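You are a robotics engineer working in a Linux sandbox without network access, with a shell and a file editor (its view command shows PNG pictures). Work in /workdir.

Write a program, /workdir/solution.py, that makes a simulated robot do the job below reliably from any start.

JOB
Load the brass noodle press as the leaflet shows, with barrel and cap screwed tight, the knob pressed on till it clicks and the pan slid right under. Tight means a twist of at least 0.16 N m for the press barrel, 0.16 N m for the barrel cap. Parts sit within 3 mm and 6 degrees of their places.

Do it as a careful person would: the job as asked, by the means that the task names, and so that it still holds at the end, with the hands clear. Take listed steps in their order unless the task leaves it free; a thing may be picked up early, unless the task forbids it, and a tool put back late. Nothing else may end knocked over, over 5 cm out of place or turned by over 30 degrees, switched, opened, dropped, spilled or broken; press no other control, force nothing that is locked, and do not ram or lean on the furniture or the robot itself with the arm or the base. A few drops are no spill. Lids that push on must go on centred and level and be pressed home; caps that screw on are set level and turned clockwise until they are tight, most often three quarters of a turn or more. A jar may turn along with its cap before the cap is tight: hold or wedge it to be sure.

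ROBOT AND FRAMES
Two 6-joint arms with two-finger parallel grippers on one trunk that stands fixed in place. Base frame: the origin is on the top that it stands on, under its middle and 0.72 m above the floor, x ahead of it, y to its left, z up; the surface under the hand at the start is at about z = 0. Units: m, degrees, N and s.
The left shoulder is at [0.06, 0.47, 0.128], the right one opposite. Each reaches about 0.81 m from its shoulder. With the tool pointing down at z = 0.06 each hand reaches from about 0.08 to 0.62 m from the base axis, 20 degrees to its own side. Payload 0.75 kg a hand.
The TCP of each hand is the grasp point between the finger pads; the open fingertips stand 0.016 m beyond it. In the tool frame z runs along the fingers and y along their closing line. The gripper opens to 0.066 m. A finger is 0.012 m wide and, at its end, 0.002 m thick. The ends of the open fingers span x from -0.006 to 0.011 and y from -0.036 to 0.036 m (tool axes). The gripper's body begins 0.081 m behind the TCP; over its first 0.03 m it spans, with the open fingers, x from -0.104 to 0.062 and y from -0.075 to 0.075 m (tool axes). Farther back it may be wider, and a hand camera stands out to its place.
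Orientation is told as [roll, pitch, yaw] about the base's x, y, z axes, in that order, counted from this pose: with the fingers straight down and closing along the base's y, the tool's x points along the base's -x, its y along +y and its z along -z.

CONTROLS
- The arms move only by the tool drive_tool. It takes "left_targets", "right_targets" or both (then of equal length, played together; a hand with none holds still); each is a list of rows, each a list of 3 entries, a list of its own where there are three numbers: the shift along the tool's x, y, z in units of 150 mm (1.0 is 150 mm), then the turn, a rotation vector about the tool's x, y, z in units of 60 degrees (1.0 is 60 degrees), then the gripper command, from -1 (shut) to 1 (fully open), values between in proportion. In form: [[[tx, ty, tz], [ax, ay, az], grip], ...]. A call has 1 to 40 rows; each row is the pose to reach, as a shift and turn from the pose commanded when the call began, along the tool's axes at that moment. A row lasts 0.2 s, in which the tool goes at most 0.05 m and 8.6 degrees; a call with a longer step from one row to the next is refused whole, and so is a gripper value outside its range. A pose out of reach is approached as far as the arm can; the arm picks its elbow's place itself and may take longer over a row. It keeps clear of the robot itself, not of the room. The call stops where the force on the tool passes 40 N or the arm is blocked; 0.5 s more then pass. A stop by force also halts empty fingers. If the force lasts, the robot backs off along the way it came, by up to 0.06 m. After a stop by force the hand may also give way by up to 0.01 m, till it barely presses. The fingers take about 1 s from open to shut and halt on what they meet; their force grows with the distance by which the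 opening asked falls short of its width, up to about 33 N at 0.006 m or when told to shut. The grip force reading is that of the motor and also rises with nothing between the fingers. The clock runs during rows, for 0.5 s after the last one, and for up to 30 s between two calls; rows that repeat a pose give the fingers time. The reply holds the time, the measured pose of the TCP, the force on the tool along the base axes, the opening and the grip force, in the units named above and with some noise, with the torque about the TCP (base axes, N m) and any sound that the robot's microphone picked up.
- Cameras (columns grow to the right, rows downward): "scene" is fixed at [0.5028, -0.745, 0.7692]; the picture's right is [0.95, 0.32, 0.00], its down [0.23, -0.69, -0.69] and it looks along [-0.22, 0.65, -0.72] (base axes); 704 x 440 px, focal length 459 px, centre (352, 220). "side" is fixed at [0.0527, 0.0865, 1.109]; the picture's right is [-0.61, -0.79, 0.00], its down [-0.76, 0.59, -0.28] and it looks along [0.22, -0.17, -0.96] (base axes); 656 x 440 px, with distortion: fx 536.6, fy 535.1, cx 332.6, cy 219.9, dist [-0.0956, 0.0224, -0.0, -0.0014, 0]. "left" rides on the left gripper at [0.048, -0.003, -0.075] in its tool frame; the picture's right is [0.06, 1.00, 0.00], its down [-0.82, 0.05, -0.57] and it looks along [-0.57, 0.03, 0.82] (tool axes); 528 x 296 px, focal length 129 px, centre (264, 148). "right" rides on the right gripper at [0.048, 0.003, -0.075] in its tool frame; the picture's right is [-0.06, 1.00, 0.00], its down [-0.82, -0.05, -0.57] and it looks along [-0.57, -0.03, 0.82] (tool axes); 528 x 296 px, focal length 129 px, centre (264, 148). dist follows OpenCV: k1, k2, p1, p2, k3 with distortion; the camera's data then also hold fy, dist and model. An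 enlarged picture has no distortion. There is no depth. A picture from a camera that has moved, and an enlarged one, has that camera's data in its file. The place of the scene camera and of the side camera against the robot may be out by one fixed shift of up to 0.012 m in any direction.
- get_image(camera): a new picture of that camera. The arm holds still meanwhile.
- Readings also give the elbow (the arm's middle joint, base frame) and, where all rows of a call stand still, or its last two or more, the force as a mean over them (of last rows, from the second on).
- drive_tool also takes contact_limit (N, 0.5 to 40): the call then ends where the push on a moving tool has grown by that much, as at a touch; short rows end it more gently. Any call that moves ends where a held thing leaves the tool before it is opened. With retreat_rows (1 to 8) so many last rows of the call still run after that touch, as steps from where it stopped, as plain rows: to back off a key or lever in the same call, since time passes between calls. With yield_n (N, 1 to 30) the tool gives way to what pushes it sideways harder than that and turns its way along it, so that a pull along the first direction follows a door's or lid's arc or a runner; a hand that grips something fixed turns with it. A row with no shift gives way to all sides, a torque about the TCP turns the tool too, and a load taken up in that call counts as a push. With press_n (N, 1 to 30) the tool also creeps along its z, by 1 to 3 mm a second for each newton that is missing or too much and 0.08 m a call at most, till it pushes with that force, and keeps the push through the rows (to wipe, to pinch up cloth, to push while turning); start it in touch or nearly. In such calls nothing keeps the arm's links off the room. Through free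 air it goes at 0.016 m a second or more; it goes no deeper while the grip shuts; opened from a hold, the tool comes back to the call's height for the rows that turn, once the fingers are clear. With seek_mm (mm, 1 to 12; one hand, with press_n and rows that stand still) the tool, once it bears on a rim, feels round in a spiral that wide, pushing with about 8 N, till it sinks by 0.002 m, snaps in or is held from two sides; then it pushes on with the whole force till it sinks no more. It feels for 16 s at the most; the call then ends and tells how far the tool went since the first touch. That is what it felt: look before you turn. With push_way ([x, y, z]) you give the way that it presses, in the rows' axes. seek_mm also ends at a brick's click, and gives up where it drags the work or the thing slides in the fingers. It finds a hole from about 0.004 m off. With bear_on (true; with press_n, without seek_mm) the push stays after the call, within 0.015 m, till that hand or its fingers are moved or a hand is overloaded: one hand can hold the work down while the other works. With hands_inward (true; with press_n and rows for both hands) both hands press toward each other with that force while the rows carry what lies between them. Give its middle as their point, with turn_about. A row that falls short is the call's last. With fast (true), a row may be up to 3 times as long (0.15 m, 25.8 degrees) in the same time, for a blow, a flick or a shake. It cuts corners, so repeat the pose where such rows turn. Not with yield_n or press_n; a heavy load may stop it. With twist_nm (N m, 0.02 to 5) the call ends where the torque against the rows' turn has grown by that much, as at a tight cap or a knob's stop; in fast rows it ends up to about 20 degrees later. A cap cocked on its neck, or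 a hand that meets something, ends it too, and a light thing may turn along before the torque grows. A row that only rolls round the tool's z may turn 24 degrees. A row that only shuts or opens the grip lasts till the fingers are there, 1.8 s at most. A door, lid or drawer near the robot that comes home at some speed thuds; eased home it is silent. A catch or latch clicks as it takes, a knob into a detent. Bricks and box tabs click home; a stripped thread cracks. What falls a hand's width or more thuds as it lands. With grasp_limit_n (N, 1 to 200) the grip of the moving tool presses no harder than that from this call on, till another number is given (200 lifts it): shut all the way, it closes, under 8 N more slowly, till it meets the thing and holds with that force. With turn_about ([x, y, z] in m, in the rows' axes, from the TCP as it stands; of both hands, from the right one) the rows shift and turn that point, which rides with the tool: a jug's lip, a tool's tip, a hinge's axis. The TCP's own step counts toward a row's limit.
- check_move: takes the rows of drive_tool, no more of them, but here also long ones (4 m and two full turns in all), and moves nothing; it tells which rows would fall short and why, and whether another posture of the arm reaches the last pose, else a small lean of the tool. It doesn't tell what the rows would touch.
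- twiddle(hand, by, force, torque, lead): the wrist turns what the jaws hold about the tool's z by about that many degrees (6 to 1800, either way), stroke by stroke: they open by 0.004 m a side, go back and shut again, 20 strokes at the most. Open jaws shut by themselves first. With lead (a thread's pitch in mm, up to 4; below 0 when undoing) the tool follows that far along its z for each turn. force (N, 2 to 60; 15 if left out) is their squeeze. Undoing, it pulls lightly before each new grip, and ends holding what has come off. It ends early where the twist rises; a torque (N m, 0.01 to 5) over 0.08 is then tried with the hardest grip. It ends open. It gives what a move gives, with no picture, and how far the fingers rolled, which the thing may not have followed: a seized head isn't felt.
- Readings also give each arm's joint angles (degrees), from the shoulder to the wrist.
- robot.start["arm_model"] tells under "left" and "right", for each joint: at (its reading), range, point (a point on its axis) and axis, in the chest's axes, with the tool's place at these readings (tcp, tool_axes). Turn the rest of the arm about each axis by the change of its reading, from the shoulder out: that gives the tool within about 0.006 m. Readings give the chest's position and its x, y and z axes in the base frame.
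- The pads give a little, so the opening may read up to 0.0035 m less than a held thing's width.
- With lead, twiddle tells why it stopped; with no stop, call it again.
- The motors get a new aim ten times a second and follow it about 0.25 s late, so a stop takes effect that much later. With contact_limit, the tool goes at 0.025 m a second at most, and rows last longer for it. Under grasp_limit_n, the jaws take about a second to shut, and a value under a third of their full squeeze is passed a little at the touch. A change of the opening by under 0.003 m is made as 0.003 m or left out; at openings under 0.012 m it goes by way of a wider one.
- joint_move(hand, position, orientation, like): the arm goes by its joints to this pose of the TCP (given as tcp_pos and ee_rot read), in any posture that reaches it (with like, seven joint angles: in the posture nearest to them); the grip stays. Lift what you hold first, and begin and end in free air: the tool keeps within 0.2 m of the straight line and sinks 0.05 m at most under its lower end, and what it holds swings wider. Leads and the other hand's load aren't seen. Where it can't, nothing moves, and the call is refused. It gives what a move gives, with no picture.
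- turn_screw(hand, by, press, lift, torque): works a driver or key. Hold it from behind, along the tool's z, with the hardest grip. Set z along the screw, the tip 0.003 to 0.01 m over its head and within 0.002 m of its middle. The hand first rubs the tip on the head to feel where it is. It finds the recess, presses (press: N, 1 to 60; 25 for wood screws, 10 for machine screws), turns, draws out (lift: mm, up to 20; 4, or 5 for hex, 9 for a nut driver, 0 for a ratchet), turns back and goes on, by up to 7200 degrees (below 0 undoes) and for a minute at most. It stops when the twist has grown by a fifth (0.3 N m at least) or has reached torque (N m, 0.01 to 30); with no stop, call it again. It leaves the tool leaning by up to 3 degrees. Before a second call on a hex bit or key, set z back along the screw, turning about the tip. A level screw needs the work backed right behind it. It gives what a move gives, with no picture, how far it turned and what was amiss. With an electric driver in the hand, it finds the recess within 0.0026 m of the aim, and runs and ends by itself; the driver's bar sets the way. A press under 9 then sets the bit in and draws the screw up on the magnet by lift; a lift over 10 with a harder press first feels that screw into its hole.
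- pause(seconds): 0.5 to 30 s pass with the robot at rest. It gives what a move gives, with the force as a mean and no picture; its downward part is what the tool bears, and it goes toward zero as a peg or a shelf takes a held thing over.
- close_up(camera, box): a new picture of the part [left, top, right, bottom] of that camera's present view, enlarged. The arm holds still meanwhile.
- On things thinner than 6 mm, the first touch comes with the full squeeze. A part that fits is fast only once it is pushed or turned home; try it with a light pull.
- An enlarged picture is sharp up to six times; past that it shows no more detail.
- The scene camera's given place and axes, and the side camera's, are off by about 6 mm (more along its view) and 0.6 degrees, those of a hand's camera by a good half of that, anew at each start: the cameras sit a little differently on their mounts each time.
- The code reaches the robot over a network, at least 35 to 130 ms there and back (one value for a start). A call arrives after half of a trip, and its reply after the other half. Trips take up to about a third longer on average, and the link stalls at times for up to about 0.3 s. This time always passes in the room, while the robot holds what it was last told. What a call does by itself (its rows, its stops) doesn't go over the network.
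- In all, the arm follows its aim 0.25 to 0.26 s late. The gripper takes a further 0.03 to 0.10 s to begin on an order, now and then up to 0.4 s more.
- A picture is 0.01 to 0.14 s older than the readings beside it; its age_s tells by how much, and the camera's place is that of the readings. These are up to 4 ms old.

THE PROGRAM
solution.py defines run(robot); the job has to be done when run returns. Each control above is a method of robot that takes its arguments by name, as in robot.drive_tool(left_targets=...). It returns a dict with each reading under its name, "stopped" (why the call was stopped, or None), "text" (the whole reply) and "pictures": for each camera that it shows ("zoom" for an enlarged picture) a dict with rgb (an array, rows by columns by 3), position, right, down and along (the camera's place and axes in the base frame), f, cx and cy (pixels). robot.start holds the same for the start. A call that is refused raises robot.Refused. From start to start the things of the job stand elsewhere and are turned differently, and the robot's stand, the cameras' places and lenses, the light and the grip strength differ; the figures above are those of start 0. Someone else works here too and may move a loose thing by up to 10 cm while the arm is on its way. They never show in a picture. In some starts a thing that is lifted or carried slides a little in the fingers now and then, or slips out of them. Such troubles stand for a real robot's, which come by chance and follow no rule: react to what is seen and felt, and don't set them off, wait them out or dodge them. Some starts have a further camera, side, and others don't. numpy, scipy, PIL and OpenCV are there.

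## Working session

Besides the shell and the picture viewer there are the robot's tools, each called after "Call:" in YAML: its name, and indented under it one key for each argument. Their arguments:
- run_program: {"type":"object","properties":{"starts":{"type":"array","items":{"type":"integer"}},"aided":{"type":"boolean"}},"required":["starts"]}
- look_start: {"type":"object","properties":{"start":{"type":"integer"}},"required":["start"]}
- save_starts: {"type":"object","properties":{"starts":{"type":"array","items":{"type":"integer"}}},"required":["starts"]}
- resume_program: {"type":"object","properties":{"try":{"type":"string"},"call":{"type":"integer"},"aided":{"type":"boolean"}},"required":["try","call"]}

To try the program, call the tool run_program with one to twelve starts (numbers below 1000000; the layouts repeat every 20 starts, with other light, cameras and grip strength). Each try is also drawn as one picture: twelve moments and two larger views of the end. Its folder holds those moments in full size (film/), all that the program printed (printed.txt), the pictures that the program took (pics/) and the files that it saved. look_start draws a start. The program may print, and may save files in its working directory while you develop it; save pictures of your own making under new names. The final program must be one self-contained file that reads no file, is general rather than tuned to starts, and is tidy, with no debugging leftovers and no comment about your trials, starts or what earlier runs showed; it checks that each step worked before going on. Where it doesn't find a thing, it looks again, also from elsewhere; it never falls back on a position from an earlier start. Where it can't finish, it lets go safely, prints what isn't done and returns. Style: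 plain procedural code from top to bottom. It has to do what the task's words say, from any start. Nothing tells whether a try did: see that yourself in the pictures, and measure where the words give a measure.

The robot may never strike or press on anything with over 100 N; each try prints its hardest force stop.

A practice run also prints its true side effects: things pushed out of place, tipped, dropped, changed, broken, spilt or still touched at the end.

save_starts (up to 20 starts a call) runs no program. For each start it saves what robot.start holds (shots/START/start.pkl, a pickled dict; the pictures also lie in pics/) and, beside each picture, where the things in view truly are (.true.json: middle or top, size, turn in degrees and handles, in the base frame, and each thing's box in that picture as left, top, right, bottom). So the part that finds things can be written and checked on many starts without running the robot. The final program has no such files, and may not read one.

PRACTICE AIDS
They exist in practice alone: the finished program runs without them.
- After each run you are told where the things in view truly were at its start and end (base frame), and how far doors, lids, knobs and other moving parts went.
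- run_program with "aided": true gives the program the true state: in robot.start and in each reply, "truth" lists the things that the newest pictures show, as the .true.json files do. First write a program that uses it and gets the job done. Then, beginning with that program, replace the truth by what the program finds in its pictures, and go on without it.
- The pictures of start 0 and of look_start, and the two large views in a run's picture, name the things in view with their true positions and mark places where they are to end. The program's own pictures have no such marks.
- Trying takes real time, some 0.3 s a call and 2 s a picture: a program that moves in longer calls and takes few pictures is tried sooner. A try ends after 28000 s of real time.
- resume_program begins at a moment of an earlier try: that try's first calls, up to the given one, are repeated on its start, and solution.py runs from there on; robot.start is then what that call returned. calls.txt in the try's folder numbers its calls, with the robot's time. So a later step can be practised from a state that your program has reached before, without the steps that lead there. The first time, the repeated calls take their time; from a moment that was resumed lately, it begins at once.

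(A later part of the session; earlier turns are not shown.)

```bash
cd /workdir && cat src/5_room.py src/6_look.py src/7_find.py
```

```text
# ---------------------------------------------------------------- keeping clear

def rod(radius, low, high):
    return (-radius, radius, -radius, radius, low, high, radius)


# Hulls are boxes (x from, to, y from, to, z from, to) with upright edges rounded by a radius.
HULLS = {
    "stand": [(-42, 42, -70, 70, 74, 90, 0), (-85, 62, -78, 78, 0, 14, 0), (-40, 40, 46, 64, 0, 90, 0),
              (-40, 40, -64, -46, 0, 90, 0), (-15, 15, -105, 105, 0, 9, 0), rod(23.5, 90, 97)],
    "die cup": [rod(19, 0, 17)],
    "dough": [rod(15, 0, 45)],
    "barrel": [rod(28, 0, 14.4), rod(23, 0, 80)],
    "piston": [rod(19, 0, 11), rod(5, 0, 88)],
    "cap": [rod(28, 0, 16.4)],
    "knob": [rod(14, 0, 15), rod(21, 15, 31)],
    "pan": [(-50, 50, -43, 43, 0, 40, 9), (-99, -50, -6, 6, 18, 38, 0)],
    "leaflet": [(0, 120, -210, 210, 0, 306, 0)],
    "saucer": [rod(43, 0, 6)],
    "colander": [rod(85, 0, 45), rod(105, 0, 80), rod(122, 80, 125), rod(150, 115, 127)],
    "pole": [rod(22, 0, 900)],
    "pole foot": [rod(47, 0, 45), rod(33, 0, 85)],
    "arm base": [rod(105, 0, 25), rod(70, 0, 170)],
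    "forearm": [rod(45, -60, 340)],
    "hand": [(-9, 16, -40, 40, -25, 16, 0), (-20, 29, -48, 48, -81, -25, 0), (-31, 64, -76, 76, -120, -68, 20),
             (-120, 0, -38, 38, -162, -88, 0), rod(42, -240, -110)],
}
POLE = shift(0, 0, 0.04) @ turn(Y, -15 * DEG)


def hand_balls(opening):
    """Balls (x, y, z, radius) that fill the gripper, in the tool frame."""
    balls = [(x, y, -90, 19) for x in (-12, 12) for y in range(-57, 58, 19)]
    balls += [(47, y, z, 17) for y in (-9, 9) for z in (-82, -103)]
    balls += [(x, y, z, 24) for x in (-45, -70, -96) for y in (-14, 14) for z in (-112, -138)]
    balls += [(0, 0, z, 42) for z in (-130, -165, -200)]
    for z in np.linspace(14.3, -70, 13):
        low, high, thick = (np.interp(z, FINGER[:, 0], column) for column in FINGER.T[1:])
        balls += [(x, side * (opening / MM / 2 + y), z, 1) for x in np.linspace(low + 1, high - 1, 3)
                  for y in (1, thick - 1) for side in (1, -1)]
    return np.array(balls) * MM


def skin(name, spacing):
    """Points spread over a thing's edges."""
    edges = SHAPES[name]["edges"]
    points = (edges[:, 0] + np.linspace(0, 1, 25)[:, None, None] * (edges[:, 1] - edges[:, 0])).reshape(-1, 3)
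    return points[np.unique(np.round(points / spacing), axis=0, return_index=True)[1]]


def distance_to(points, name, pose):
    """The distance of points from a thing's hull, below 0 inside it."""
    local, nearest = apply(inv(pose), points) / MM, np.inf
    for *spans, radius in HULLS[name]:
        low, high = np.reshape(spans, (3, 2)).T
        beyond = abs(local - (low + high) / 2) - (high - low) / 2 + [radius, radius, 0]
        across = norm(np.maximum(beyond[..., :2], 0)) + np.minimum(beyond[..., :2].max(-1), 0) - radius
        both = np.stack([across, beyond[..., Z]], -1)
        nearest = np.minimum(nearest, norm(np.maximum(both, 0)) + np.minimum(both.max(-1), 0))
    return nearest * MM


def obstacles(world, skip=()):
    fixed = [("pole", POLE), ("pole foot", np.eye(4))]
    fixed += [("arm base", shift(*arm["shoulder"][:2], 0)) for arm in world["arms"].values()]
    return fixed + [(name, pose) for name, pose in world["things"].items() if name not in skip]


def other_arm(world, arm):
    return next(other for other in world["arms"].values() if other is not arm)


def clearance(world, arm, joints, balls, skip=()):
    """For each set of true joint angles, the least gap between arm and room."""
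    forearm, tool = links(arm, np.atleast_2d(joints))
    points = np.concatenate([apply(tool, balls[:, :3]), apply(forearm, np.outer([0.1, 0.17, 0.24], [0, 0, 1]))], 1)
    radii = np.r_[balls[:, 3], [0.04] * 3]
    gaps = points[..., Z] + 0.006 * (radii < 0.002)
    other = other_arm(world, arm)
    for name, pose in [*obstacles(world, skip), *zip(("forearm", "hand"), links(other, true_joints(other)))]:
        near = norm(points - pose[:3, 3]).min(1) < norm(np.abs(HULLS[name]).max(0)[:6].reshape(3, 2).max(1)) * MM + 0.1
        gaps[near] = np.minimum(gaps[near], distance_to(points[near], name, pose))
    return np.minimum((gaps - radii).min(1), 0.05)


def arm_balls(arm):
    """The balls of the hand, and points on what it holds as balls of no size."""
    points = apply(arm["held"][1], skin(arm["held"][0], 0.012)) if arm["held"] else np.zeros((0, 3))
    return np.concatenate([hand_balls(arm["opening"]), np.pad(points, [(0, 0), (0, 1)])])


def find_route(world, arm, ends, wide):
    """The shortest free route between two sets of true joint angles, over a cloud of waypoints; or None.

    Away from the ends it keeps a gap as wide as given to everything.
    """
    balls, random = arm_balls(arm), np.random.default_rng(int(wide / MM))
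    gaps, spots = clearance(world, arm, ends, balls), tool_at(arm, ends)[:, :3, 3]

    def free(joints):
        away = norm(tool_at(arm, joints)[:, None, :3, 3] - spots)
        return clearance(world, arm, joints, balls) > np.minimum((gaps - 0.002 + 4 * wide * away).min(1), wide)

    @lru_cache(None)
    def linked(i, j):
        return i == j or free(np.array(steps_between(arm, points[i], points[j], 0.012))).all()

    shares = np.clip(random.uniform(-0.7, 1.7, (240, 1)) + np.eye(6)[5] * random.normal(0, 0.4, (240, 1)), 0, 1)
    offsets = random.normal((0, 0, 1), 0.6, (240, 3)) * random.uniform(0.02, 0.16, (240, 1))
    points = joints_for(arm, shift(*offsets.T) @ tool_at(arm, ends[0] + shares * (ends[1] - ends[0])))
    points = np.concatenate([ends, points[(slack(arm, points) > 0) & free(points)]])
    lengths = norm((points[:, None] - points) * [1, 1, 1, 0.6, 0.6, 0.2]) + 0.05 * (1 - np.eye(len(points)))
    order = np.argsort(lengths[0, :, None] + lengths + lengths[1], axis=None)
    for i, j in zip(*np.unravel_index(order, lengths.shape)):
        if linked.cache_info().misses < 600 and linked(0, i) and linked(j, 1) and linked(i, j):
            return points[[k for k in dict.fromkeys((i, j, 1)) if k != 0]]
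    return None


def travel(world, arm, goal):
    """Moves the tool to a pose through free air."""
    ends = np.array([true_joints(arm), joints_for(arm, goal)])
    if slack(arm, ends[1]) < -2 * DEG:
        raise Setback(f"the {arm['hand']} arm cannot reach the place")
    for wide in (0.025, 0.016, 0.01):
        route = find_route(world, arm, ends, wide)
        if route is not None:
            return follow(arm, route, 0.045 if arm["held"] is None else 0.035)
    raise Setback(f"the {arm['hand']} arm has no free way")


def park(world, arm):
    goal = hand_pose(0.24, 0.48 * SIDE[arm["hand"]], 0.3)
    if norm(true_tool(arm)[:3, 3] - goal[:3, 3]) > 0.05:
        travel(world, arm, goal)


# ---------------------------------------------------------------- looking

RING = np.array([0, 0, 0.097])


def corners(name, pose, margin=0.0):
    """The corners of a box round a thing."""
    points = SHAPES[name]["faces"].reshape(-1, 3)
    spans = zip(points.min(0) - margin, points.max(0) + margin)
    return apply(pose, np.stack(np.meshgrid(*spans), -1).reshape(-1, 3))


def bodies(world, skip=()):
    """Shapes and poses of all things, the held ones too."""
    held = {arm["held"][0]: true_tool(arm) @ arm["held"][1] for arm in world["arms"].values() if arm["held"]}
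    return [(SHAPES[name], pose) for name, pose in {**world["things"], **held}.items() if name not in skip]


def post(radius, low, high):
    return lathe([(0, low), (radius, low), (radius, high), (0, high)], ROBOT, 10)


def robot_covers(world, looking=None):
    """Rough bodies of the robot, but for the arm whose camera is looking."""
    covers = [(post(48, 0, 45), np.eye(4)), (post(24, 0, 620), POLE),
              (block((-150, -90), (-70, 70), (660, 750), ROBOT), np.eye(4))]
    for arm in world["arms"].values():
        joints = true_joints(arm)
        forearm, tool = links(arm, joints)
        upper_arm = shift(*arm["shoulder"]) @ turn(Z, joints[0]) @ turn(Y, joints[1])
        covers += [(post(*size), shift(*arm["shoulder"][:2], 0)) for size in [(112, 0, 22), (72, 0, 160)]]
        if arm is not looking:
            covers += [(post(42, 0, 320), upper_arm), (post(52, -70, 110), forearm), (post(32, 110, 320), forearm),
                       (post(58, -210, -65), tool), (block((-115, 0), (-30, 30), (-155, -90), ROBOT), tool),
                       (fingers(arm["opening"]), tool)]
    return covers


def enlarge(robot, camera, pose, points):
    """A new picture of the part of the camera's view that holds the points, or of all of it."""
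    lens = view_of(robot.start["pictures"][camera], pose, np.float32(1))
    low, high = np.zeros(2), lens["size"]
    if points is not None:
        spots = np.clip(project(lens, points), low, high)
        size = lens["size"] * np.clip(np.max((np.ptp(spots, axis=0) + 8) / lens["size"]), 1 / 6, 1)
        low = np.clip((spots.min(0) + spots.max(0) - size) / 2, 0, lens["size"] - size)
        high = low + size
    return robot.close_up(camera=camera, box=[float(value) for value in (*low, *high)])["pictures"]["zoom"]


def look(world, arm, points=None):
    """A view from the hand's camera, enlarged round the points."""
    camera = arm["camera"] @ arm["mount"]
    picture = enlarge(arm["robot"], arm["hand"], true_tool(arm) @ camera, points)
    read = joints_for(arm, told_pose(picture) @ inv(arm["camera"]))
    tool = tool_at(arm, read + arm["offsets"])
    covers = robot_covers(world, arm) + [(fingers(arm["opening"]), tool)]
    return dict(view_of(picture, tool @ camera, arm["cast"], covers), read=read, tool=tool)


def look_fixed(world, camera, points=None):
    """A view from a fixed camera, enlarged round the points."""
    pose, cast_of_camera = world["cameras"][camera]
    return view_of(enlarge(world["robot"], camera, pose, points), pose, cast_of_camera, robot_covers(world))


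def viewpoint(world, arm, target, distance, heading=0.0, tilt=20 * DEG):
    """A free tool pose from which the camera has the target clear of the fingers.

    Heading (counted from the arm's own direction) and tilt are kept as nearly as can be.
    """
    bearing = np.arctan2(*(target - arm["shoulder"])[[Y, X]])
    headings, tilts = np.mgrid[-120:121:15, 0:71:7].reshape(2, -1) * DEG
    sight = arm["camera"][:3, 3] + distance * np.array([-np.sin(10 * DEG), 0, np.cos(10 * DEG)])
    poses = shift(*target) @ hand_pose(0, 0, 0, bearing + headings, tilts) @ shift(*-sight)
    joints = joints_for(arm, poses)
    good = (slack(arm, joints) > 3 * DEG) & (clearance(world, arm, joints, arm_balls(arm)) > 0.03)
    if not good.any():
        raise Setback(f"the {arm['hand']} arm has no place to look from")
    return poses[good][np.argmin(np.hypot(headings - heading, 2 * (tilts - tilt))[good])]


def calibrate(world):
    """Finds the stand's place, the joints' offsets and the cameras' mounts that best explain all sightings."""
    arms, stand = list(world["arms"].values()), world["things"]["stand"]
    scales = np.r_[[1.2 * DEG] * 3, [3 * DEG] * 3, [3 * MM] * 3, [0.35 * DEG] * 3]

    def placed(values):
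        return shift(*values[:2], 0) @ stand @ turn(Z, values[2])

    def misses(values):
        rows = [values[:3] / [0.03, 0.03, 0.2]]
        for arm, own in zip(arms, values[3:].reshape(-1, 12)):
            camera = arm["camera"] @ from_vector(own[6:])
            rows.append(own / scales)
            if arm["tips"] is not None:
                rows.append((apply(inv(camera), PAD) - arm["tips"]) / (0.5 * MM))
            if arm["sightings"]:
                read, seen, weight = map(np.array, zip(*arm["sightings"]))
                errors = inv(placed(values) @ shift(*RING)) @ tool_at(arm, read + own[:6]) @ camera @ seen
                errors = np.c_[errors[:, :3, 3], Rotation.from_matrix(errors[:, :3, :3]).as_rotvec()]
                errors = np.einsum("nij,nj->ni", weight, errors)
                rows.append((errors / (1 + norm(errors)[:, None] ** 2 / 25) ** 0.25).ravel())
        return np.concatenate(rows)

    begin = np.concatenate([np.zeros(3)] + [np.r_[arm["offsets"], to_vector(arm["mount"])] for arm in arms])
    values = least_squares(misses, begin, x_scale=0.01, max_nfev=12).x
    for arm, own in zip(arms, values[3:].reshape(-1, 12)):
        arm["offsets"], arm["mount"] = own[:6], from_vector(own[6:])
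    change = placed(values) @ inv(stand)
    world["things"] = {name: change @ pose for name, pose in world["things"].items()}
    world["cameras"] = {name: (change @ pose, gains) for name, (pose, gains) in world["cameras"].items()}


def fit_stand(world, view, rough=False):
    """Fits the stand to a view, whose camera may be centimetres off if rough."""
    stand, others = world["things"]["stand"], bodies(world, ["stand"])
    if rough:
        stand = slide(view, SHAPES["stand"], stand, 0.08, open_part(view, others))[0]
    spread = np.array([0.01, 0.01, 0.01, 0.03, 0.03, 0.03]) * (3 if rough else 0.5)
    return fit([view], SHAPES["stand"], stand, spread, 0.02 if rough else 0.004, others, stand @ shift(*RING))


def sight_stand(world, arm, rough=False):
    """Looks at the stand and learns from it where the hand is. Tells whether it saw the stand."""
    view = look(world, arm, corners("stand", world["things"]["stand"], 0.04 if rough else 0.003))
    found = fit_stand(world, view, rough)
    if found["score"] < 0.5 or found["count"] < 60:
        return False
    doubt = np.linalg.inv(found["known"]) + np.diag([0.25 * MM] * 3 + [0.1 * DEG] * 3) ** 2
    weight = np.linalg.cholesky(np.linalg.inv(doubt)).T
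    arm["sightings"].append((view["read"], inv(view["pose"]) @ found["pose"] @ shift(*RING), weight))
    calibrate(world)
    return True


def sight_fingers(world, arm):
    """Measures where the camera has the open fingers' pads."""
    tips = fingers(arm["opening"], FINGER[-2:], BLACK)
    view = look(world, arm, apply(true_tool(arm), [(0.012, y, -0.005) for y in (-0.046, 0.046)]))
    view["covers"] = [(fingers(arm["opening"], FINGER[:-1], BLACK), view["tool"])]
    found = fit([view], tips, view["tool"], [0.004] * 3 + [0.003] * 3, 0.004, pivot=view["tool"] @ shift(*PAD))
    if found["score"] > 0.35:
        arm["tips"] = apply(inv(view["pose"]) @ found["pose"], PAD)


def find_stand(view):
    """The best fit of the stand to a view's patches of wood."""
    usable, best = open_part(view, []), dict(score=0.0)
    for place, width in patches(view, WOOD, usable, 0.06):
        for heading in (0, 20 * DEG, -20 * DEG) if width > 0.05 else ():
            pose, match = slide(view, SHAPES["stand"], shift(*place[:2], 0) @ turn(Z, heading), 0.1, usable)
            found = fit([view], SHAPES["stand"], pose, [0.03, 0.03, 0.02, 0.03, 0.03, 0.2], 0.02)
            if match > 0.3 and found["score"] > best["score"]:
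                best = found
    return best


def register_camera(world, camera):
    """Corrects a fixed camera's pose by where it sees the stand."""
    stand, (pose, cast_of_camera) = world["things"]["stand"], world["cameras"][camera]
    found = fit([look_fixed(world, camera, corners("stand", stand, 0.02))], SHAPES["stand"], stand,
                [0.015] * 3 + [0.01] * 3, 0.02, bodies(world, ["stand"]))
    if found["score"] > 0.45:
        world["cameras"][camera] = stand @ inv(found["pose"]) @ pose, cast_of_camera


def get_bearings(world):
    """Finds the stand, and by it the true places of both hands and of all cameras."""
    arms = list(world["arms"].values())
    for arm in arms:
        reset_command(arm)
        park(world, arm)
    found = max((find_stand(look_fixed(world, camera)) for camera in world["cameras"]), key=lambda f: f["score"])
    for arm, x in [(arm, x) for x in (0.3, 0.18, 0.42) for arm in arms]:
        if found["score"] < 0.55:
            travel(world, arm, viewpoint(world, arm, np.array([x, 0, 0.05]), 0.4))
            found = find_stand(look(world, arm))
            park(world, arm)
    if found["score"] < 0.55:
        raise Setback("the stand is nowhere to be seen")
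    world["things"]["stand"] = shift(*found["pose"][:2, 3], 0) @ turn(Z, heading_of(found["pose"]))
    for arm in arms:
        sight_fingers(world, arm)
        for distance, heading, tilt in [(0.36, 0, 25), (0.3, 60, 14), (0.25, 0, 0), (0.27, -50, 28), (0.22, 0, 42),
                                        (0.32, 30, 35), (0.32, -30, 7), (0.3, 0, 21)]:
            if len(arm["sightings"]) < 5:
                target = apply(world["things"]["stand"], [0, 0, 0.06])
                travel(world, arm, viewpoint(world, arm, target, distance, heading * DEG, tilt * DEG))
                sight_stand(world, arm, rough=len(arm["sightings"]) < 3)
        if len(arm["sightings"]) < 3:
            raise Setback(f"the {arm['hand']} camera does not make out the stand")
        park(world, arm)
    for camera in world["cameras"]:
        register_camera(world, camera)


def new_world(robot):
    cameras = {name: (told_pose(picture), colour_cast(picture))
               for name, picture in robot.start["pictures"].items() if name not in SIDE}
    return dict(robot=robot, arms={hand: new_arm(robot, hand) for hand in SIDE}, cameras=cameras, things={},
                fitted=[])


# ---------------------------------------------------------------- finding things

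ON_TABLE = np.array([0.01, 0.01, 0.0005, 0.003, 0.003, 0.3])
# Things of no telling colour are found by their level edges, at these heights.
RIMS = {"pan": (0.039,), "colander": (0.125,), "leaflet": (0.0, 0.264)}
CELL, FIRST_CELL, CELLS = 0.0025, np.array([-0.2, -0.75]), (460, 600)
# Places (x, y, heading, tilt) from which the left hand overlooks the table; the right one mirrors them.
LOOKOUTS = [[(0.3, 0.32, 90, 0), (0.3, 0.22, 90, 24)],
            [(0.15, 0.2, 30, 0), (0.38, 0.15, 120, 10)],
            [(0.2, 0.4, 0, 15), (0.2, 0.12, 60, 20)]]
PARTS = ["die cup", "dough", "barrel", "piston", "cap", "knob", "pan"]


def edge_field(views, masks, height):
    """The views' edges laid on a level plane, as a map of cosine and sine of twice their direction."""
    cells = np.stack(np.meshgrid(*map(np.arange, CELLS)), -1) * CELL + FIRST_CELL
    total, count = 0, 1.0
    for view, mask in zip(views, masks):
        near = apply(inv(view["pose"]), np.dstack([cells, np.full(cells.shape[:2], height)]))
        spots = pixels(view, near)
        seen = np.uint8(np.all((spots > 0) & (spots < view["size"]), -1) & (near[..., Z] > 0.03)) * sample(mask, spots)
        seen = cv2.erode(seen, np.ones((3, 3), np.uint8))
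        light = sample(cv2.GaussianBlur(np.log(view["rgb"][..., 2] + 20), (0, 0), 1), spots)
        dy, dx = np.gradient(light)
        total = total + np.dstack([dx * dx - dy * dy, 2 * dx * dy]) * (seen / (dx * dx + dy * dy + 0.06 ** 2))[..., None]
        count = count + seen
    return cv2.GaussianBlur(np.float32(total / count[..., None]), (0, 0), 1.2)


def rim_guesses(views, masks, name):
    """The poses at which most of a thing's level edges lie on the views' edges."""
    body, lean = SHAPES[name], LEANS[name][0]
    fields, found = [edge_field(views, masks, height) for height in RIMS[name]], []
    for heading in {"pan": range(0, 360, 6), "leaflet": range(-24, 25, 2)}.get(name, [0]):
        edges = apply(at_rest(name, (0, 0), lean, heading * DEG), body["edges"][body["sharp"]])
        half, votes = int(abs(edges[..., :2]).max() / CELL) + 2, 0
        for field, height in zip(fields, RIMS[name]):
            stencil = np.zeros((2 * half + 1, 2 * half + 1, 2), np.float32)
            for ends in edges[np.all(abs(edges[..., Z] - height) < 0.002, 1)][..., :2]:
                twice = 2 * np.arctan2(*(ends[1] - ends[0])[::-1])
                if norm(ends[1] - ends[0]) > 0.004:
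                    cv2.line(stencil, *np.round(ends / CELL + half).astype(int).tolist(), (-np.cos(twice), -np.sin(twice)))
            votes = votes + sum(cv2.filter2D(field[..., k], -1, stencil[..., k], borderType=cv2.BORDER_CONSTANT)
                                for k in range(2)) / np.sum(stencil ** 2) / len(fields)
        for _ in range(2):
            _, vote, _, cell = cv2.minMaxLoc(votes)
            found.append((at_rest(name, np.array(cell) * CELL + FIRST_CELL, lean, heading * DEG), vote))
            cv2.circle(votes, cell, 16, 0, -1)
    return found


def paint_guesses(views, masks, name, leans):
    """Poses at which a thing would match patches of its paint, from the views that show each patch best."""
    body, groups, found = SHAPES[name], [], []
    size = norm(np.ptp(body["faces"], axis=(0, 1)))
    paint, height = body["paint"][0], apply(at_rest(name, (0, 0), leans[0]), middle_of(name))[Z]
    if name == "piston":
        paint, height = WHITE, 0.01
    seen = [(norm(place - view["pose"][:3, 3]) / view["f"], k, place) for k, view in enumerate(views)
            for place, width in patches(view, paint, masks[k], height) if 0.18 < width / size < 0.9]
    for _, k, place in sorted(seen, key=lambda entry: entry[0]):
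        near = [group for group in groups if norm(group[0][1] - place) < 0.3 * size]
        if near:
            near[0].append((k, place))
        else:
            groups.append([(k, place)])
    for k, place in [entry for group in groups for entry in group[:2]]:
        for lean in leans:
            slid = [slide(views[k], body, at_rest(name, place, lean, heading * DEG), 0.3 * size, masks[k])
                    for heading in range(0, 360, 30 if lean % 180 else 360)]
            found += sorted(slid, key=lambda entry: -entry[1])[:3]
    return found


def alike(name, one, other):
    """Tells whether two poses of a thing are nearly the same."""
    points = np.array([(0, 0, 0), 2 * middle_of(name)] + [(-0.1, 0, 0)] * (name == "pan"))
    return norm(apply(one, points) - apply(other, points)).max() < 0.2 * norm(np.ptp(SHAPES[name]["faces"], axis=(0, 1)))


def search(world, views, name, leans=None):
    """The fit of a thing on the table that the views bear out best, with its merit (1 at best)."""
    body, others = SHAPES[name], bodies(world, [name, "saucer"])
    masks = [open_part(view, bodies(world, [name]) if name == "piston" else others) for view in views]
    guesses = rim_guesses(views, masks, name) if name in RIMS else paint_guesses(views, masks, name, leans or LEANS[name])
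    best, tried = dict(merit=0.0), []
    for pose, match in sorted(guesses, key=lambda guess: -guess[1]):
        if len(tried) == 6 or match < 0.05 or any(alike(name, pose, other) for other in tried):
            continue
        tried.append(pose)
        showing = [k for k, view in enumerate(views) if paint_match(view, body, pose, 0, masks[k])[2] > 0.25]
        if showing:
            found = fit([views[k] for k in showing], body, pose, ON_TABLE, 0.03 if name == "leaflet" else 0.008, others)
            if name not in RIMS:
                matches = [paint_match(views[k], body, found["pose"], 0.003, masks[k]) for k in showing]
                match = sum(table.max() for table, _, _ in matches) / (sum(share for _, _, share in matches) + 0.2)
            found["match"] = match
            found["merit"] = 0.5 * (match + found["score"])
            best = max(best, found, key=lambda entry: entry["merit"])
    return best


def overview(world, step):
    """Views of the whole table from the fixed cameras and from both hands; each step looks from other places."""
    views = [look_fixed(world, camera, tile) for camera in world["cameras"] for tile in
             [None] + [[(x, y + side, 0) for x in (0, 0.6) for side in (-0.27, 0.27)] for y in (-0.25, 0.25)]]
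    for hand, arm in world["arms"].items():
        for x, y, heading, tilt in LOOKOUTS[step % len(LOOKOUTS)]:
            try:
                travel(world, arm, hand_pose(x, y * SIDE[hand], 0.3, -heading * DEG * SIDE[hand], tilt * DEG))
            except Setback:
                continue
            views += [look(world, arm, apply(true_tool(arm), [(u, v * k, 0.225) for u in (0.11, -0.12) for v in (-0.06, 0.33)]))
                      for k in (-1, 1)]
        park(world, arm)
    return views


def survey(world, names):
    """Finds the named things on the table. For a missing part it looks again from elsewhere."""
    for name in names:
        world["things"].pop(name, None)
    views = []
    for step in range(len(LOOKOUTS)):
        views += overview(world, step)
        for name in names:
            if name not in world["things"]:
                found = search(world, views, name, LEANS[name][:1] if step == 0 and name != "dough" else None)
                if found["merit"] > 0.34:
                    world["things"][name] = found["pose"]
        if all(name in world["things"] for name in names if name in PARTS):
            return
```

```bash
cd /workdir && cat src/8_handle.py
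```

```text
# ---------------------------------------------------------------- planning grips

# For each part: height of the pads on its axis, its width there, and the grip's force.
GRIPS = {"die cup": (0.016, 0.038, 200), "dough": (0.034, 0.03, 3), "barrel": (0.055, 0.0458, 200),
         "piston": (0.072, 0.0098, 200), "cap": (0.012, 0.0556, 200), "knob": (0.022, 0.042, 200),
         "pan": (0.026, 0.012, 200)}
TILTS, SPINS = np.arange(-90, 91, 7.5) * DEG, np.arange(0, 360, 15) * DEG


def grips(name):
    """Tool poses in a part's frame, by kind and spin. The spins of one kind hold a round part alike."""
    if name == "pan":
        flips = turn(Z, np.array([0, np.pi]))[:, None]
        return (hand_pose(-0.065, 0, GRIPS[name][0], 0, TILTS[9:21]) @ shift(*-PAD) @ flips).reshape(-1, 1, 4, 4)
    return hand_pose(0, 0, GRIPS[name][0], SPINS[None], TILTS[:, None]) @ shift(*-PAD)


def open_width(name):
    return min(GRIPS[name][1] + (0.02 if name == "pan" else 0.03), OPEN)


def effort(world, arm, name, poses, choices):
    """How awkward each of the grips is for taking a part through the poses; inf where it cannot."""
    tools = np.array([pose @ choices for pose in poses])
    joints = joints_for(arm, tools)
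    room, tilt = slack(arm, joints).min(0), lean_of(tools[0] @ DOWN)
    good = (room > 1 * DEG) & (np.abs(np.diff(joints, axis=0)).max((0, -1)) < 60 * DEG) & (tilt < 80 * DEG)
    gaps = np.zeros(room.shape)
    if good.any():
        gaps[good] = clearance(world, arm, joints[:, good].reshape(-1, 6), hand_balls(open_width(name)),
                               [name]).reshape(len(tools), -1).min(0)
    cost = (ramp(room, 15 * DEG, 0) ** 2 + 2 * ramp(joints[..., 2].min(0), 70 * DEG, 17 * DEG) ** 2
            + 2 * ramp(gaps, 0.025, 0) ** 2 + tilt ** 2 + 3 * abs(tools[0, ..., Z, Y])
            + 0.1 * abs(joints[0, ..., 3]) + 0.1 * abs(joints[0, ..., 5]))
    return np.where(good & (gaps > 0.002), cost, np.inf)


def best_grip(world, arm, name, poses, choices):
    costs = effort(world, arm, name, poses, choices)
    if not np.isfinite(costs.min()):
        raise Setback(f"the {arm['hand']} hand has no grip for the {name}")
    return choices[np.unravel_index(np.argmin(costs), costs.shape)]


def lifting(pose):
    return [pose, raised(pose, 0.05)]


def efforts(world, name, poses):
    """The least effort for each arm and kind of grip."""
    return np.array([effort(world, arm, name, poses, grips(name)).min(1) for arm in world["arms"].values()])


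def rest_places(world, name, lean):
    """Poses on the table with room for a part and a hand, the handiest first."""
    spots = np.stack(np.meshgrid(np.arange(0.08, 0.46, 0.02), np.arange(-0.4, 0.41, 0.02), [0.0]), -1).reshape(-1, 3)
    others = obstacles(world, [name])
    gaps = np.min([distance_to(spots, *thing) for thing in others], 0)
    chosen = []
    for k in np.argsort(0.15 * abs(spots[:, Y]) + 0.1 * abs(spots[:, X] - 0.22) - np.minimum(gaps, 0.11)):
        if gaps[k] > 0.04 and all(norm(spots[k] - spot) > 0.08 for spot in chosen):
            chosen.append(spots[k])
    headings = range(0, 360, 45 if lean or name == "pan" else 360)
    places = [at_rest(name, spot, lean, heading * DEG) for spot in chosen[:7] for heading in headings]
    points = skin(name, 0.012)
    return [place for place in places if min(distance_to(apply(place, points), *thing).min() for thing in others) > 0.02]


def plan(world, name, way):
    """Chooses arm and kind of grip to take a part along a way.

    Where no single grip does that well, it also gives a place to put the part down in between.
    """
    pose = world["things"][name]
    first, last = efforts(world, name, lifting(pose)), efforts(world, name, way)
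    costs, rest = first + last, None
    least, floor = costs.min(), first.min() + last.min()
    for lean in (0, *[lean for lean in LEANS[name] if abs(lean - 90) < 30 and lean_of(pose) > 45 * DEG]):
        for place in rest_places(world, name, lean) if least > floor + 3 else ():
            between = efforts(world, name, lifting(place))
            total = (first + between).min() + (between + last).min() + 1
            if total < least:
                least, costs, rest = total, first + between, place
    if not np.isfinite(least):
        raise Setback(f"no hand can take the {name} from where it is")
    which, kind = np.unravel_index(np.argmin(costs), costs.shape)
    return list(world["arms"].values())[which], kind, rest


# ---------------------------------------------------------------- taking and leaving

def refit(world, arm, name, reach):
    """Looks at a part and corrects its pose, which may be off by reach."""
    body, pose, others = SHAPES[name], world["things"][name], bodies(world, [name])
    view = look(world, arm, corners(name, pose, 1.5 * reach))
    if reach > 0.005 and name != "pan":
        pose = slide(view, body, pose, reach, open_part(view, bodies(world, [name, "saucer"])))[0]
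    found = fit([view], body, pose, [reach, reach, 0.001, 0.008, 0.008, 0.15], 0.5 * reach, others)
    if found["score"] < 0.4:
        del world["things"][name]
        raise Setback(f"the {name} is not where it was")
    world["things"][name] = found["pose"]


def load_shape(arm):
    """The held part's body. The dough is as thin as the fingers have squeezed it."""
    name, pose = arm["held"]
    thin = min(arm["opening"] / GRIPS[name][1], 1) if name == "dough" else 1
    return moved(SHAPES[name], inv(pose) @ np.diag([1, thin, 1, 1]) @ pose)


def fit_load(world, arm, views, tool):
    """Measures in the views how the held part sits in the fingers. Tells whether it shows there."""
    name, pose = arm["held"]
    body, others, best = load_shape(arm), bodies(world, [name]), dict(score=0.0)
    for size in (1, 3):
        if best["score"] < 0.6:
            spread = [0.002 * size, 0.001, 0.002 * size, 0.012, 0.04 * size, 0.02]
            found = fit(views, body, tool @ pose, spread, 0.003 * size, others, tool @ shift(*PAD))
            best = found if found["score"] > best["score"] + 0.05 else best
    if best["score"] > 0.35:
        arm["held"] = name, inv(tool) @ best["pose"]
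    return best["score"] > 0.35


def see_load(world, arm):
    name, pose = arm["held"]
    view = look(world, arm, corners(name, true_tool(arm) @ pose, 0.008))
    return fit_load(world, arm, [view], view["tool"])


def reach_round(world, arm, name, grip):
    """Brings the open fingers down on both sides of a part, looking at it on the way."""
    things = world["things"]
    tool = things[name] @ grip
    above = corners(name, things[name])[:, Z].max() - apply(tool, PAD)[Z] + 0.02
    arm["asked"] = open_width(name)
    travel(world, arm, raised(tool, above + 0.015))
    for height, reach in [(above, 0.005), (0.008, 0.004)]:
        refit(world, arm, name, reach)
        creep(arm, raised(things[name] @ grip, height), PAD, step=0.004, give=0.012)
    refit(world, arm, name, 0.003)
    if creep(arm, things[name] @ grip, PAD) > 0.003:
        raise Setback(f"the fingers do not get round the {name}")


def grasp(world, arm, name):
    """Shuts the fingers on a part and checks its width."""
    _, width, force = GRIPS[name]
    pose = inv(true_tool(arm)) @ world["things"].pop(name)
    set_grip(arm, 0, force)
    if not width - (0.009 if name == "dough" else 0.005) < arm["opening"] < width + 0.003:
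        raise Setback(f"the fingers missed the {name}")
    gripped = [-0.065 * (name == "pan"), 0, GRIPS[name][0]]
    arm["held"], arm["gripped"] = (name, shift(0, -apply(pose, gripped)[Y], 0) @ pose), arm["opening"]


def take(world, arm, name, kind):
    """Grips a part and lifts it."""
    things = world["things"]
    tool = things[name] @ best_grip(world, arm, name, lifting(things[name]), grips(name)[kind])
    bearing = np.arctan2(*(tool[:3, 3] - arm["shoulder"])[[Y, X]])
    heading = (heading_of(tool @ DOWN) - bearing + np.pi) % (2 * np.pi) - np.pi
    arm["asked"] = OPEN
    travel(world, arm, viewpoint(world, arm, apply(things[name], middle_of(name)), 0.22, heading, lean_of(tool @ DOWN)))
    refit(world, arm, name, 0.02)
    reach_round(world, arm, name, best_grip(world, arm, name, lifting(things[name]), grips(name)[kind]))
    grasp(world, arm, name)
    go_straight(arm, raised(true_tool(arm), 0.04), 0.01)
    see_load(world, arm)


def release(world, arm):
    name, pose = arm["held"]
    world["things"][name], arm["held"] = true_tool(arm) @ pose, None
    set_grip(arm, open_width(name))


def let_go(world, arm):
    """Opens the fingers and lifts them off the part."""
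    release(world, arm)
    go_straight(arm, raised(true_tool(arm), 0.035), 0.01)


def holds(arm):
    """The tool's poses in the held part's frame; a round part may be spun."""
    name, pose = arm["held"]
    return turn(Z, np.zeros(1) if name == "pan" else SPINS) @ inv(pose)


def carry(world, arm, way):
    """Brings the held part to the last pose of a way, spun so that the arm can go the rest of it."""
    travel(world, arm, way[-1] @ best_grip(world, arm, arm["held"][0], way, holds(arm)))


def tool_for(arm, pose, tool):
    """The tool pose that gives the held part a pose, a round part spun as it is at the given tool pose."""
    name, held = arm["held"]
    return pose @ turn(Z, 0 if name == "pan" else heading_of(levelled(inv(pose) @ tool @ held))) @ inv(held)


def put_down(world, arm, place):
    name = arm["held"][0]
    carry(world, arm, lifting(place))
    see_load(world, arm)
    goal = tool_for(arm, place, true_tool(arm))
    go_straight(arm, raised(goal, 0.012), 0.01)
    creep(arm, raised(goal, -0.001 if name == "dough" else -0.005), PAD)
    let_go(world, arm)
    pose = world["things"][name]
    world["things"][name] = raised(pose, place[Z, 3] - pose[Z, 3])


def fetch(world, name, way):
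    """Gets a part into a hand that can take it along the way, and brings it to the way's last pose."""
    for _ in range(4):
        for arm in world["arms"].values():
            if arm["held"] and np.isfinite(effort(world, arm, name, way, holds(arm)).min()):
                carry(world, arm, way)
                return arm
            if arm["held"]:
                put_aside(world, arm)
        if name not in world["things"]:
            survey(world, [name])
        if name not in world["things"]:
            raise Setback(f"the {name} is nowhere to be seen")
        if name == "dough":
            ends = [world["things"][name] @ end for end in (np.eye(4), shift(*2 * middle_of(name)) @ DOWN)]
            world["things"][name] = min(ends, key=lambda end: (efforts(world, name, lifting(end))
                                                               + efforts(world, name, way)).min() + lean_of(end))
        arm, kind, rest = plan(world, name, way)
        park(world, other_arm(world, arm))
        take(world, arm, name, kind)
        if rest is not None:
            put_down(world, arm, rest)
    raise Setback(f"no grip brings the {name} to the press")


def put_aside(world, arm):
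    """Puts the held part down on a free spot of the table."""
    name = arm["held"][0]
    for place in [place for lean in LEANS[name] for place in rest_places(world, name, lean)]:
        if np.isfinite(effort(world, arm, name, lifting(place), holds(arm)).min()):
            return put_down(world, arm, place)
    raise Setback(f"there is no place to put the {name} down")
```

```bash
cd /workdir && cat src/9_job.py
```

```text
# ---------------------------------------------------------------- fitting parts together

# Heights of a part's foot over the table: where it must be centred, where it comes to rest, where it ends.
HEIGHTS = {"die cup": (0.097, 0.09, 0.09), "dough": (0.107, 0.0932, 0.0932), "barrel": (0.099, 0.096, 0.09),
           "piston": (0.17, 0.138, 0.138), "cap": (0.17, 0.1668, 0.1608), "knob": (0.226, 0.2156, 0.2134)}
ROD_TIP, CAP_HOLE, CAP_TOP = 0.088, 0.0115, 0.0164


def press_so_far(world):
    """The stand and the parts fitted to it, as one body in the stand's frame."""
    things = world["things"]
    return join(SHAPES["stand"], *[moved(SHAPES[name], inv(things["stand"]) @ things[name]) for name in world["fitted"]])


def views_of_work(world, arm, points, cameras=None):
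    """Views of points at the press, each camera set right by the press's outline. The hand's comes first."""
    stand, press = world["things"]["stand"], press_so_far(world)
    others = bodies(world, ["stand", *world["fitted"]])
    views = []
    for camera in [None, *(world["cameras"] if cameras is None else cameras)]:
        view = look(world, arm, points) if camera is None else look_fixed(world, camera, points)
        found = fit([view], press, stand, [0.002] * 3 + [0.006] * 3, 0.003, others, shift(*np.mean(points, 0)))
        view["sure"] = found["score"] > 0.35 and found["count"] > 25
        view["error"] = stand @ inv(found["pose"]) if view["sure"] else np.eye(4)
        view["pose"] = view["error"] @ view["pose"]
        view["covers"] = [(body, view["error"] @ pose) for body, pose in view["covers"]]
        if camera is None or view["sure"]:
            views.append(view)
    return views


def hand_error(world, arm, name):
    """Where the hand truly is against where its joints tell, as seen on a part at the press."""
    return views_of_work(world, arm, corners(name, world["things"][name], 0.04), [])[0]["error"]


def aim(world, arm, pose):
    """Looks at the held part and the press together; returns the tool pose that would give the part a pose."""
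    name, held = arm["held"]
    points = np.concatenate([corners(name, true_tool(arm) @ held, 0.01), corners(name, pose, 0.025)])
    own, *fixed = views_of_work(world, arm, points)
    error = own["error"]
    if not fit_load(world, arm, [own, *fixed] if own["sure"] else [own], error @ true_tool(arm)):
        raise Setback(f"the {name} does not show in the fingers")
    if fixed and not own["sure"]:
        told = true_tool(arm) @ arm["held"][1]
        found = fit(fixed, load_shape(arm), told, [0.004, 0.004, 0.002] + [0.01] * 3, 0.005, bodies(world, [name]))
        error = found["pose"] @ inv(told) if found["score"] > 0.35 else error
    return inv(error) @ tool_for(arm, pose, error @ true_tool(arm))


def height_over(arm, goal):
    """How far the held part's foot is above where the goal would have it."""
    return ((true_tool(arm) - goal) @ arm["held"][1])[Z, 3]


def enter(world, arm, gate, depth, short):
    """Centres the held part over a gate and lowers it by depth beyond; it may stay short of that by so much."""
    name = arm["held"][0]
    for _ in range(4):
        goal = aim(world, arm, gate)
        go_straight(arm, raised(goal, 0.012), 0.008)
        creep(arm, raised(goal, 0.006), arm["held"][1][:3, 3], step=0.003)
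        goal = aim(world, arm, gate)
        creep(arm, raised(goal, -depth), arm["held"][1][:3, 3], depth)
        goal = aim(world, arm, gate)
        if height_over(arm, goal) < short - depth:
            return
        go_straight(arm, raised(goal, 0.02), 0.008)
    raise Setback(f"the {name} does not go into its place")


def on_axis(world, height):
    return raised(world["things"]["stand"], height)


def rod_tip(world):
    return shift(*apply(world["things"]["piston"], [0, 0, ROD_TIP]))


def inspect(world, arm, name, seat):
    """Measures where a part at the press is. Returns its shift from a seat and its lean."""
    views = views_of_work(world, arm, corners(name, seat, 0.025))
    spread = [0.003, 0.003, 0.0005, 0.003, 0.003, 0.03] if name == "pan" else [0.003, 0.003, 0.004, 0.06, 0.06, 0.03]
    fits = [fit(views, SHAPES[name], pose, spread, 0.004, bodies(world, [name])) for pose in (seat, world["things"][name])]
    found = max(fits, key=lambda entry: entry["score"])
    if found["score"] < 0.35:
        del world["things"][name]
        raise Setback(f"the {name} does not show in its place")
    world["things"][name] = found["pose"]
    return (inv(seat) @ found["pose"])[:3, 3], lean_of(found["pose"])


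def check_seat(world, arm, name, height):
    off, lean = inspect(world, arm, name, on_axis(world, height))
    if norm(off[:2]) > 0.0025 or abs(off[Z]) > 0.0025 or lean > 4.5 * DEG:
        raise Setback(f"the {name} sits {norm(off) / MM:.1f} mm and {lean / DEG:.1f} degrees off its place")


def put_in(world, name):
    """Brings a part to the press, lowers it into its place and lets go."""
    gate, rest, _ = HEIGHTS[name]
    top = {"barrel": HEIGHTS["piston"][1], "cap": HEIGHTS["knob"][0]}.get(name, gate)
    arm = fetch(world, name, [on_axis(world, rest), on_axis(world, top + 0.022)])
    if name == "barrel":
        enter(world, arm, on_axis(world, top - 0.008), 0.008, 0.005)
    if name == "cap":
        enter(world, arm, raised(rod_tip(world), -CAP_HOLE), 0.012, 0.006)
    if name in ("dough", "piston"):
        enter(world, arm, on_axis(world, gate), gate - rest - 0.002, 0.003)
    else:
        enter(world, arm, on_axis(world, gate), gate - rest + 0.002, 0.004)
    let_go(world, arm)
    check_seat(world, arm, name, rest)


def screw(world, name):
    """Turns a part that rests on its thread clockwise, stroke by stroke, until it is tight."""
    _, rest, end = HEIGHTS[name]
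    axis = world["things"]["stand"][:3, 3]
    arm = min(world["arms"].values(), key=lambda arm: norm(arm["shoulder"] - axis))
    bearing = np.arctan2(*(axis - arm["shoulder"])[[Y, X]])
    top, grip = 2 * middle_of(name)[Z], {"barrel": 0.054, "cap": 0.007}[name]
    park(world, other_arm(world, arm))
    arm["asked"] = OPEN
    travel(world, arm, hand_pose(*axis[:2], rest + top + 0.03, bearing, 15 * DEG))
    back = inv(hand_error(world, arm, name))
    go_straight(arm, back @ hand_pose(*axis[:2], rest + grip + 0.01, bearing), 0.01)
    twist, firm = 0.0, 0.0
    for stroke in range(7):
        roll(arm, -160 * DEG - arm["command"][5])
        height = max(rest - 0.0017 * stroke, end) + grip
        goal = back @ hand_pose(*axis[:2], height, heading_of(true_tool(arm) @ DOWN))
        go_straight(arm, raised(goal, 0.007), 0.01)
        creep(arm, goal, np.zeros(3), step=0.003)
        set_grip(arm, 0)
        while arm["command"][5] < 150 * DEG and twist < 0.45 and firm < 40 * DEG:
            step = 15 * DEG if twist < 0.18 else 3 * DEG
            twist = roll(arm, step)
            firm = firm + step if twist > 0.27 else 0.0
        set_grip(arm, OPEN)
        if twist >= 0.45 or firm >= 40 * DEG:
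            break
    roll(arm, -arm["command"][5])
    go_straight(arm, back @ hand_pose(*axis[:2], rest + top + 0.04, bearing, 15 * DEG), 0.01)
    if twist < 0.27:
        raise Setback(f"the {name} does not get tight")
    check_seat(world, arm, name, end)
    world["things"][name] = on_axis(world, end)


def hold_rod(world, arm):
    """Grips the piston's rod with the fingers lying on the cap, so that a push on the rod spares the dough."""
    cap = world["things"]["cap"]
    choices = hand_pose(0, 0, CAP_TOP + 0.009, SPINS, np.array([[-75], [-67.5], [75]]) * DEG) @ shift(*-PAD)
    without_rod = dict(world, things={name: pose for name, pose in world["things"].items() if name != "piston"})
    tool = cap @ best_grip(without_rod, arm, "cap", [cap, raised(cap, 0.005)], choices)
    arm["asked"] = open_width("piston")
    travel(world, arm, raised(tool @ shift(0, 0, -0.07), 0.005))
    for distance in (0.03, 0):
        back = inv(hand_error(world, arm, "cap"))
        close_in(arm, raised(back @ tool @ shift(0, 0, -distance), 0.003))
    go_straight(arm, raised(back @ tool, -0.009), 0.005, free=False)
    set_grip(arm, 0)
    if abs(arm["opening"] + 0.001 - GRIPS["piston"][1]) > 0.003:
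        raise Setback("the fingers missed the rod")


def leave_rod(arm):
    joints = true_joints(arm)
    push(arm, joints, np.zeros(3))
    set_grip(arm, open_width("piston"))
    go_straight(arm, raised(true_tool(arm), 0.005), 0.005, free=False)
    go_straight(arm, true_tool(arm) @ shift(0, 0, -0.06), 0.012)


def press_knob(world, name):
    """Sets the knob on the rod and presses it until it clicks, while the other hand holds the rod."""
    gate, rest, end = HEIGHTS[name]
    tip = rod_tip(world)
    arm = fetch(world, name, [raised(tip, end - gate), raised(tip, 0.022)])
    holder = other_arm(world, arm)
    enter(world, arm, tip, gate - rest - 0.002, 0.003)
    hold_rod(world, holder)
    joints, clicked = true_joints(arm), False
    for force in range(14, 60, 4):
        reply = push(arm, joints, np.array([0, 0, -force]))
        clicked = any(sound in str(reply.get("heard")) for sound in ("snap", "click"))
        if clicked or height_over(arm, aim(world, arm, tip)) < end - gate - 0.004:
            break
    push(arm, true_joints(arm), np.zeros(3))
    let_go(world, arm)
    leave_rod(holder)
    park(world, holder)
    if not clicked:
        raise Setback("the knob did not click")
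    check_seat(world, arm, name, end)


PAN_STOPS = [-0.104, -0.058, -0.026, -0.0037]


def pan_track(world, first, last):
    """Poses of the pan on its way in between the legs. It swerves where the robot's pole is in the way."""
    stand, points, track = world["things"]["stand"], skin("pan", 0.006), []
    points = points[abs(points[:, Z] - 0.02) < 0.003]
    sides, yaws = np.mgrid[-30:31, -20:21:2].reshape(2, -1)
    for x in np.linspace(first, last, 2 + int((last - first) / 0.008)):
        poses = stand @ shift(x, sides * MM, 0.014) @ turn(Z, yaws * DEG)
        legs, pole = (distance_to(apply(poses, points), *thing).min(1) for thing in [("stand", stand), ("pole foot", np.eye(4))])
        cost = np.maximum(1 - legs / 0.003, 0) ** 2 + np.maximum(1 - pole / 0.012, 0) ** 2
        track.append(poses[np.argmin(cost + 0.002 * abs(sides) + 0.004 * abs(yaws))])
    return track


def guide(world, arm, track, play=0.002):
    """Leads the held pan through poses, keeping it within play of them. Tells whether it got through."""
    error = aim(world, arm, track[0]) @ arm["held"][1] @ inv(track[0])
    for pose in track:
        goal = error @ pose @ inv(arm["held"][1])
        for _ in range(5):
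            short = joints_for(arm, goal) - true_joints(arm)
            drive(arm, steps_between(arm, arm["command"], arm["command"] + 0.8 * short, 0.02))
            off = (inv(error @ pose) @ true_tool(arm) @ arm["held"][1])[:3, 3]
            if off[X] > -0.002 and abs(off[Y]) < play:
                break
        if off[X] < -0.004:
            push(arm, true_joints(arm), np.zeros(3))
            return False
    return True


def enter_pan(world):
    """Carries the pan to the stand and brings its front half in between the legs. Returns the arm."""
    track = pan_track(world, *PAN_STOPS[:2])
    arm = fetch(world, "pan", [*track[::-1], raised(track[0], 0.035)])
    close_in(arm, raised(aim(world, arm, track[0]), 0.015))
    for side in (0, -0.004, 0.004):
        trial = [pose @ shift(0, side * ramp(k, len(track) - 1, 3), 0.003) for k, pose in enumerate(track)]
        close_in(arm, aim(world, arm, trial[0]))
        if guide(world, arm, trial + track[-1:]):
            return arm
    close_in(arm, raised(aim(world, arm, track[0]), 0.004))
    raise Setback("the pan jams between the legs")


def take_handle(world, track):
    """Grips the handle of the pan that lies in the stand, in a way that suits the track ahead. Returns the arm."""
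    choices = np.array([shift(-along, 0, 0) @ grips("pan") for along in (0, 0.01, 0.02)])
    way = [*track[::-1], raised(track[0], 0.05)]
    arm = min(world["arms"].values(), key=lambda arm: effort(world, arm, "pan", way, choices).min())
    park(world, other_arm(world, arm))
    reach_round(world, arm, "pan", best_grip(world, arm, "pan", way, choices))
    grasp(world, arm, "pan")
    return arm


def slide_pan(world, name):
    """Slides the pan under the press, right up to the back stop."""
    things, seat = world["things"], world["things"]["stand"] @ shift(PAN_STOPS[-1], 0, 0.014)
    x, y, z = (inv(things["stand"]) @ things[name])[:3, 3] if name in things else np.full(3, np.inf)
    arm = None
    if not (PAN_STOPS[1] - 0.015 < x < 0.02 and abs(y) < 0.015 and z > 0.01):
        arm, x = enter_pan(world), PAN_STOPS[1]
    for stop in [stop for stop in PAN_STOPS[2:-1] if stop > x + 0.005] + PAN_STOPS[-1:]:
        track, x = pan_track(world, min(x, stop), stop), stop
        if arm is not None and not np.isfinite(effort(world, arm, name, track, holds(arm)).min()):
            let_go(world, arm)
        if arm is None or arm["held"] is None:
            arm = take_handle(world, track)
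        guide(world, arm, track)
    guide(world, arm, [seat @ shift(0.002, 0, 0)], 0.0008)
    let_go(world, arm)
    off, lean = inspect(world, arm, name, seat)
    if norm(off) > 0.0022 or lean > 3 * DEG:
        raise Setback(f"the pan lies {norm(off) / MM:.1f} mm off its place")


# ---------------------------------------------------------------- the job

def back_off(world, arm):
    """After a setback, brings a hand into free air."""
    push(arm, true_joints(arm), np.zeros(3))
    if arm["held"] is None:
        set_grip(arm, max(arm["asked"], arm["opening"] + 0.025))
        go_straight(arm, raised(true_tool(arm), 0.01) @ shift(0, 0, -0.04), 0.01, free=False)
    else:
        go_straight(arm, raised(true_tool(arm), 0.04), 0.01, free=False)
    reset_command(arm)


STEPS = [("die cup", [put_in]), ("dough", [put_in]), ("barrel", [put_in, screw]), ("piston", [put_in]),
         ("cap", [put_in, screw]), ("knob", [press_knob]), ("pan", [slide_pan])]


def fit_part(world, name, actions):
    """Does one step of the leaflet, trying again after setbacks."""
    for _ in range(5):
        try:
            for action in actions:
                action(world, name)
            world["fitted"].append(name)
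            return
        except (Setback, world["robot"].Refused) as trouble:
            print(f"Trying again: {trouble}.")
            for arm in world["arms"].values():
                back_off(world, arm)
    raise Setback(f"the {name} could not be fitted")


def run(robot):
    world = new_world(robot)
    try:
        get_bearings(world)
        survey(world, ["leaflet", "colander", "barrel", "cap", "die cup", "knob", "dough", "saucer", "pan", "piston"])
        for name, actions in STEPS:
            fit_part(world, name, actions)
        print("The press is loaded.")
    except (Setback, robot.Refused) as trouble:
        print(f"Giving up: {trouble}. Not done:", ", ".join(name for name in PARTS if name not in world["fitted"]))
    for arm in world["arms"].values():
        try:
            if arm["held"]:
                put_aside(world, arm)
            park(world, arm)
        except (Setback, robot.Refused) as trouble:
            print(f"The {arm['hand']} hand is not clear: {trouble}.")
```

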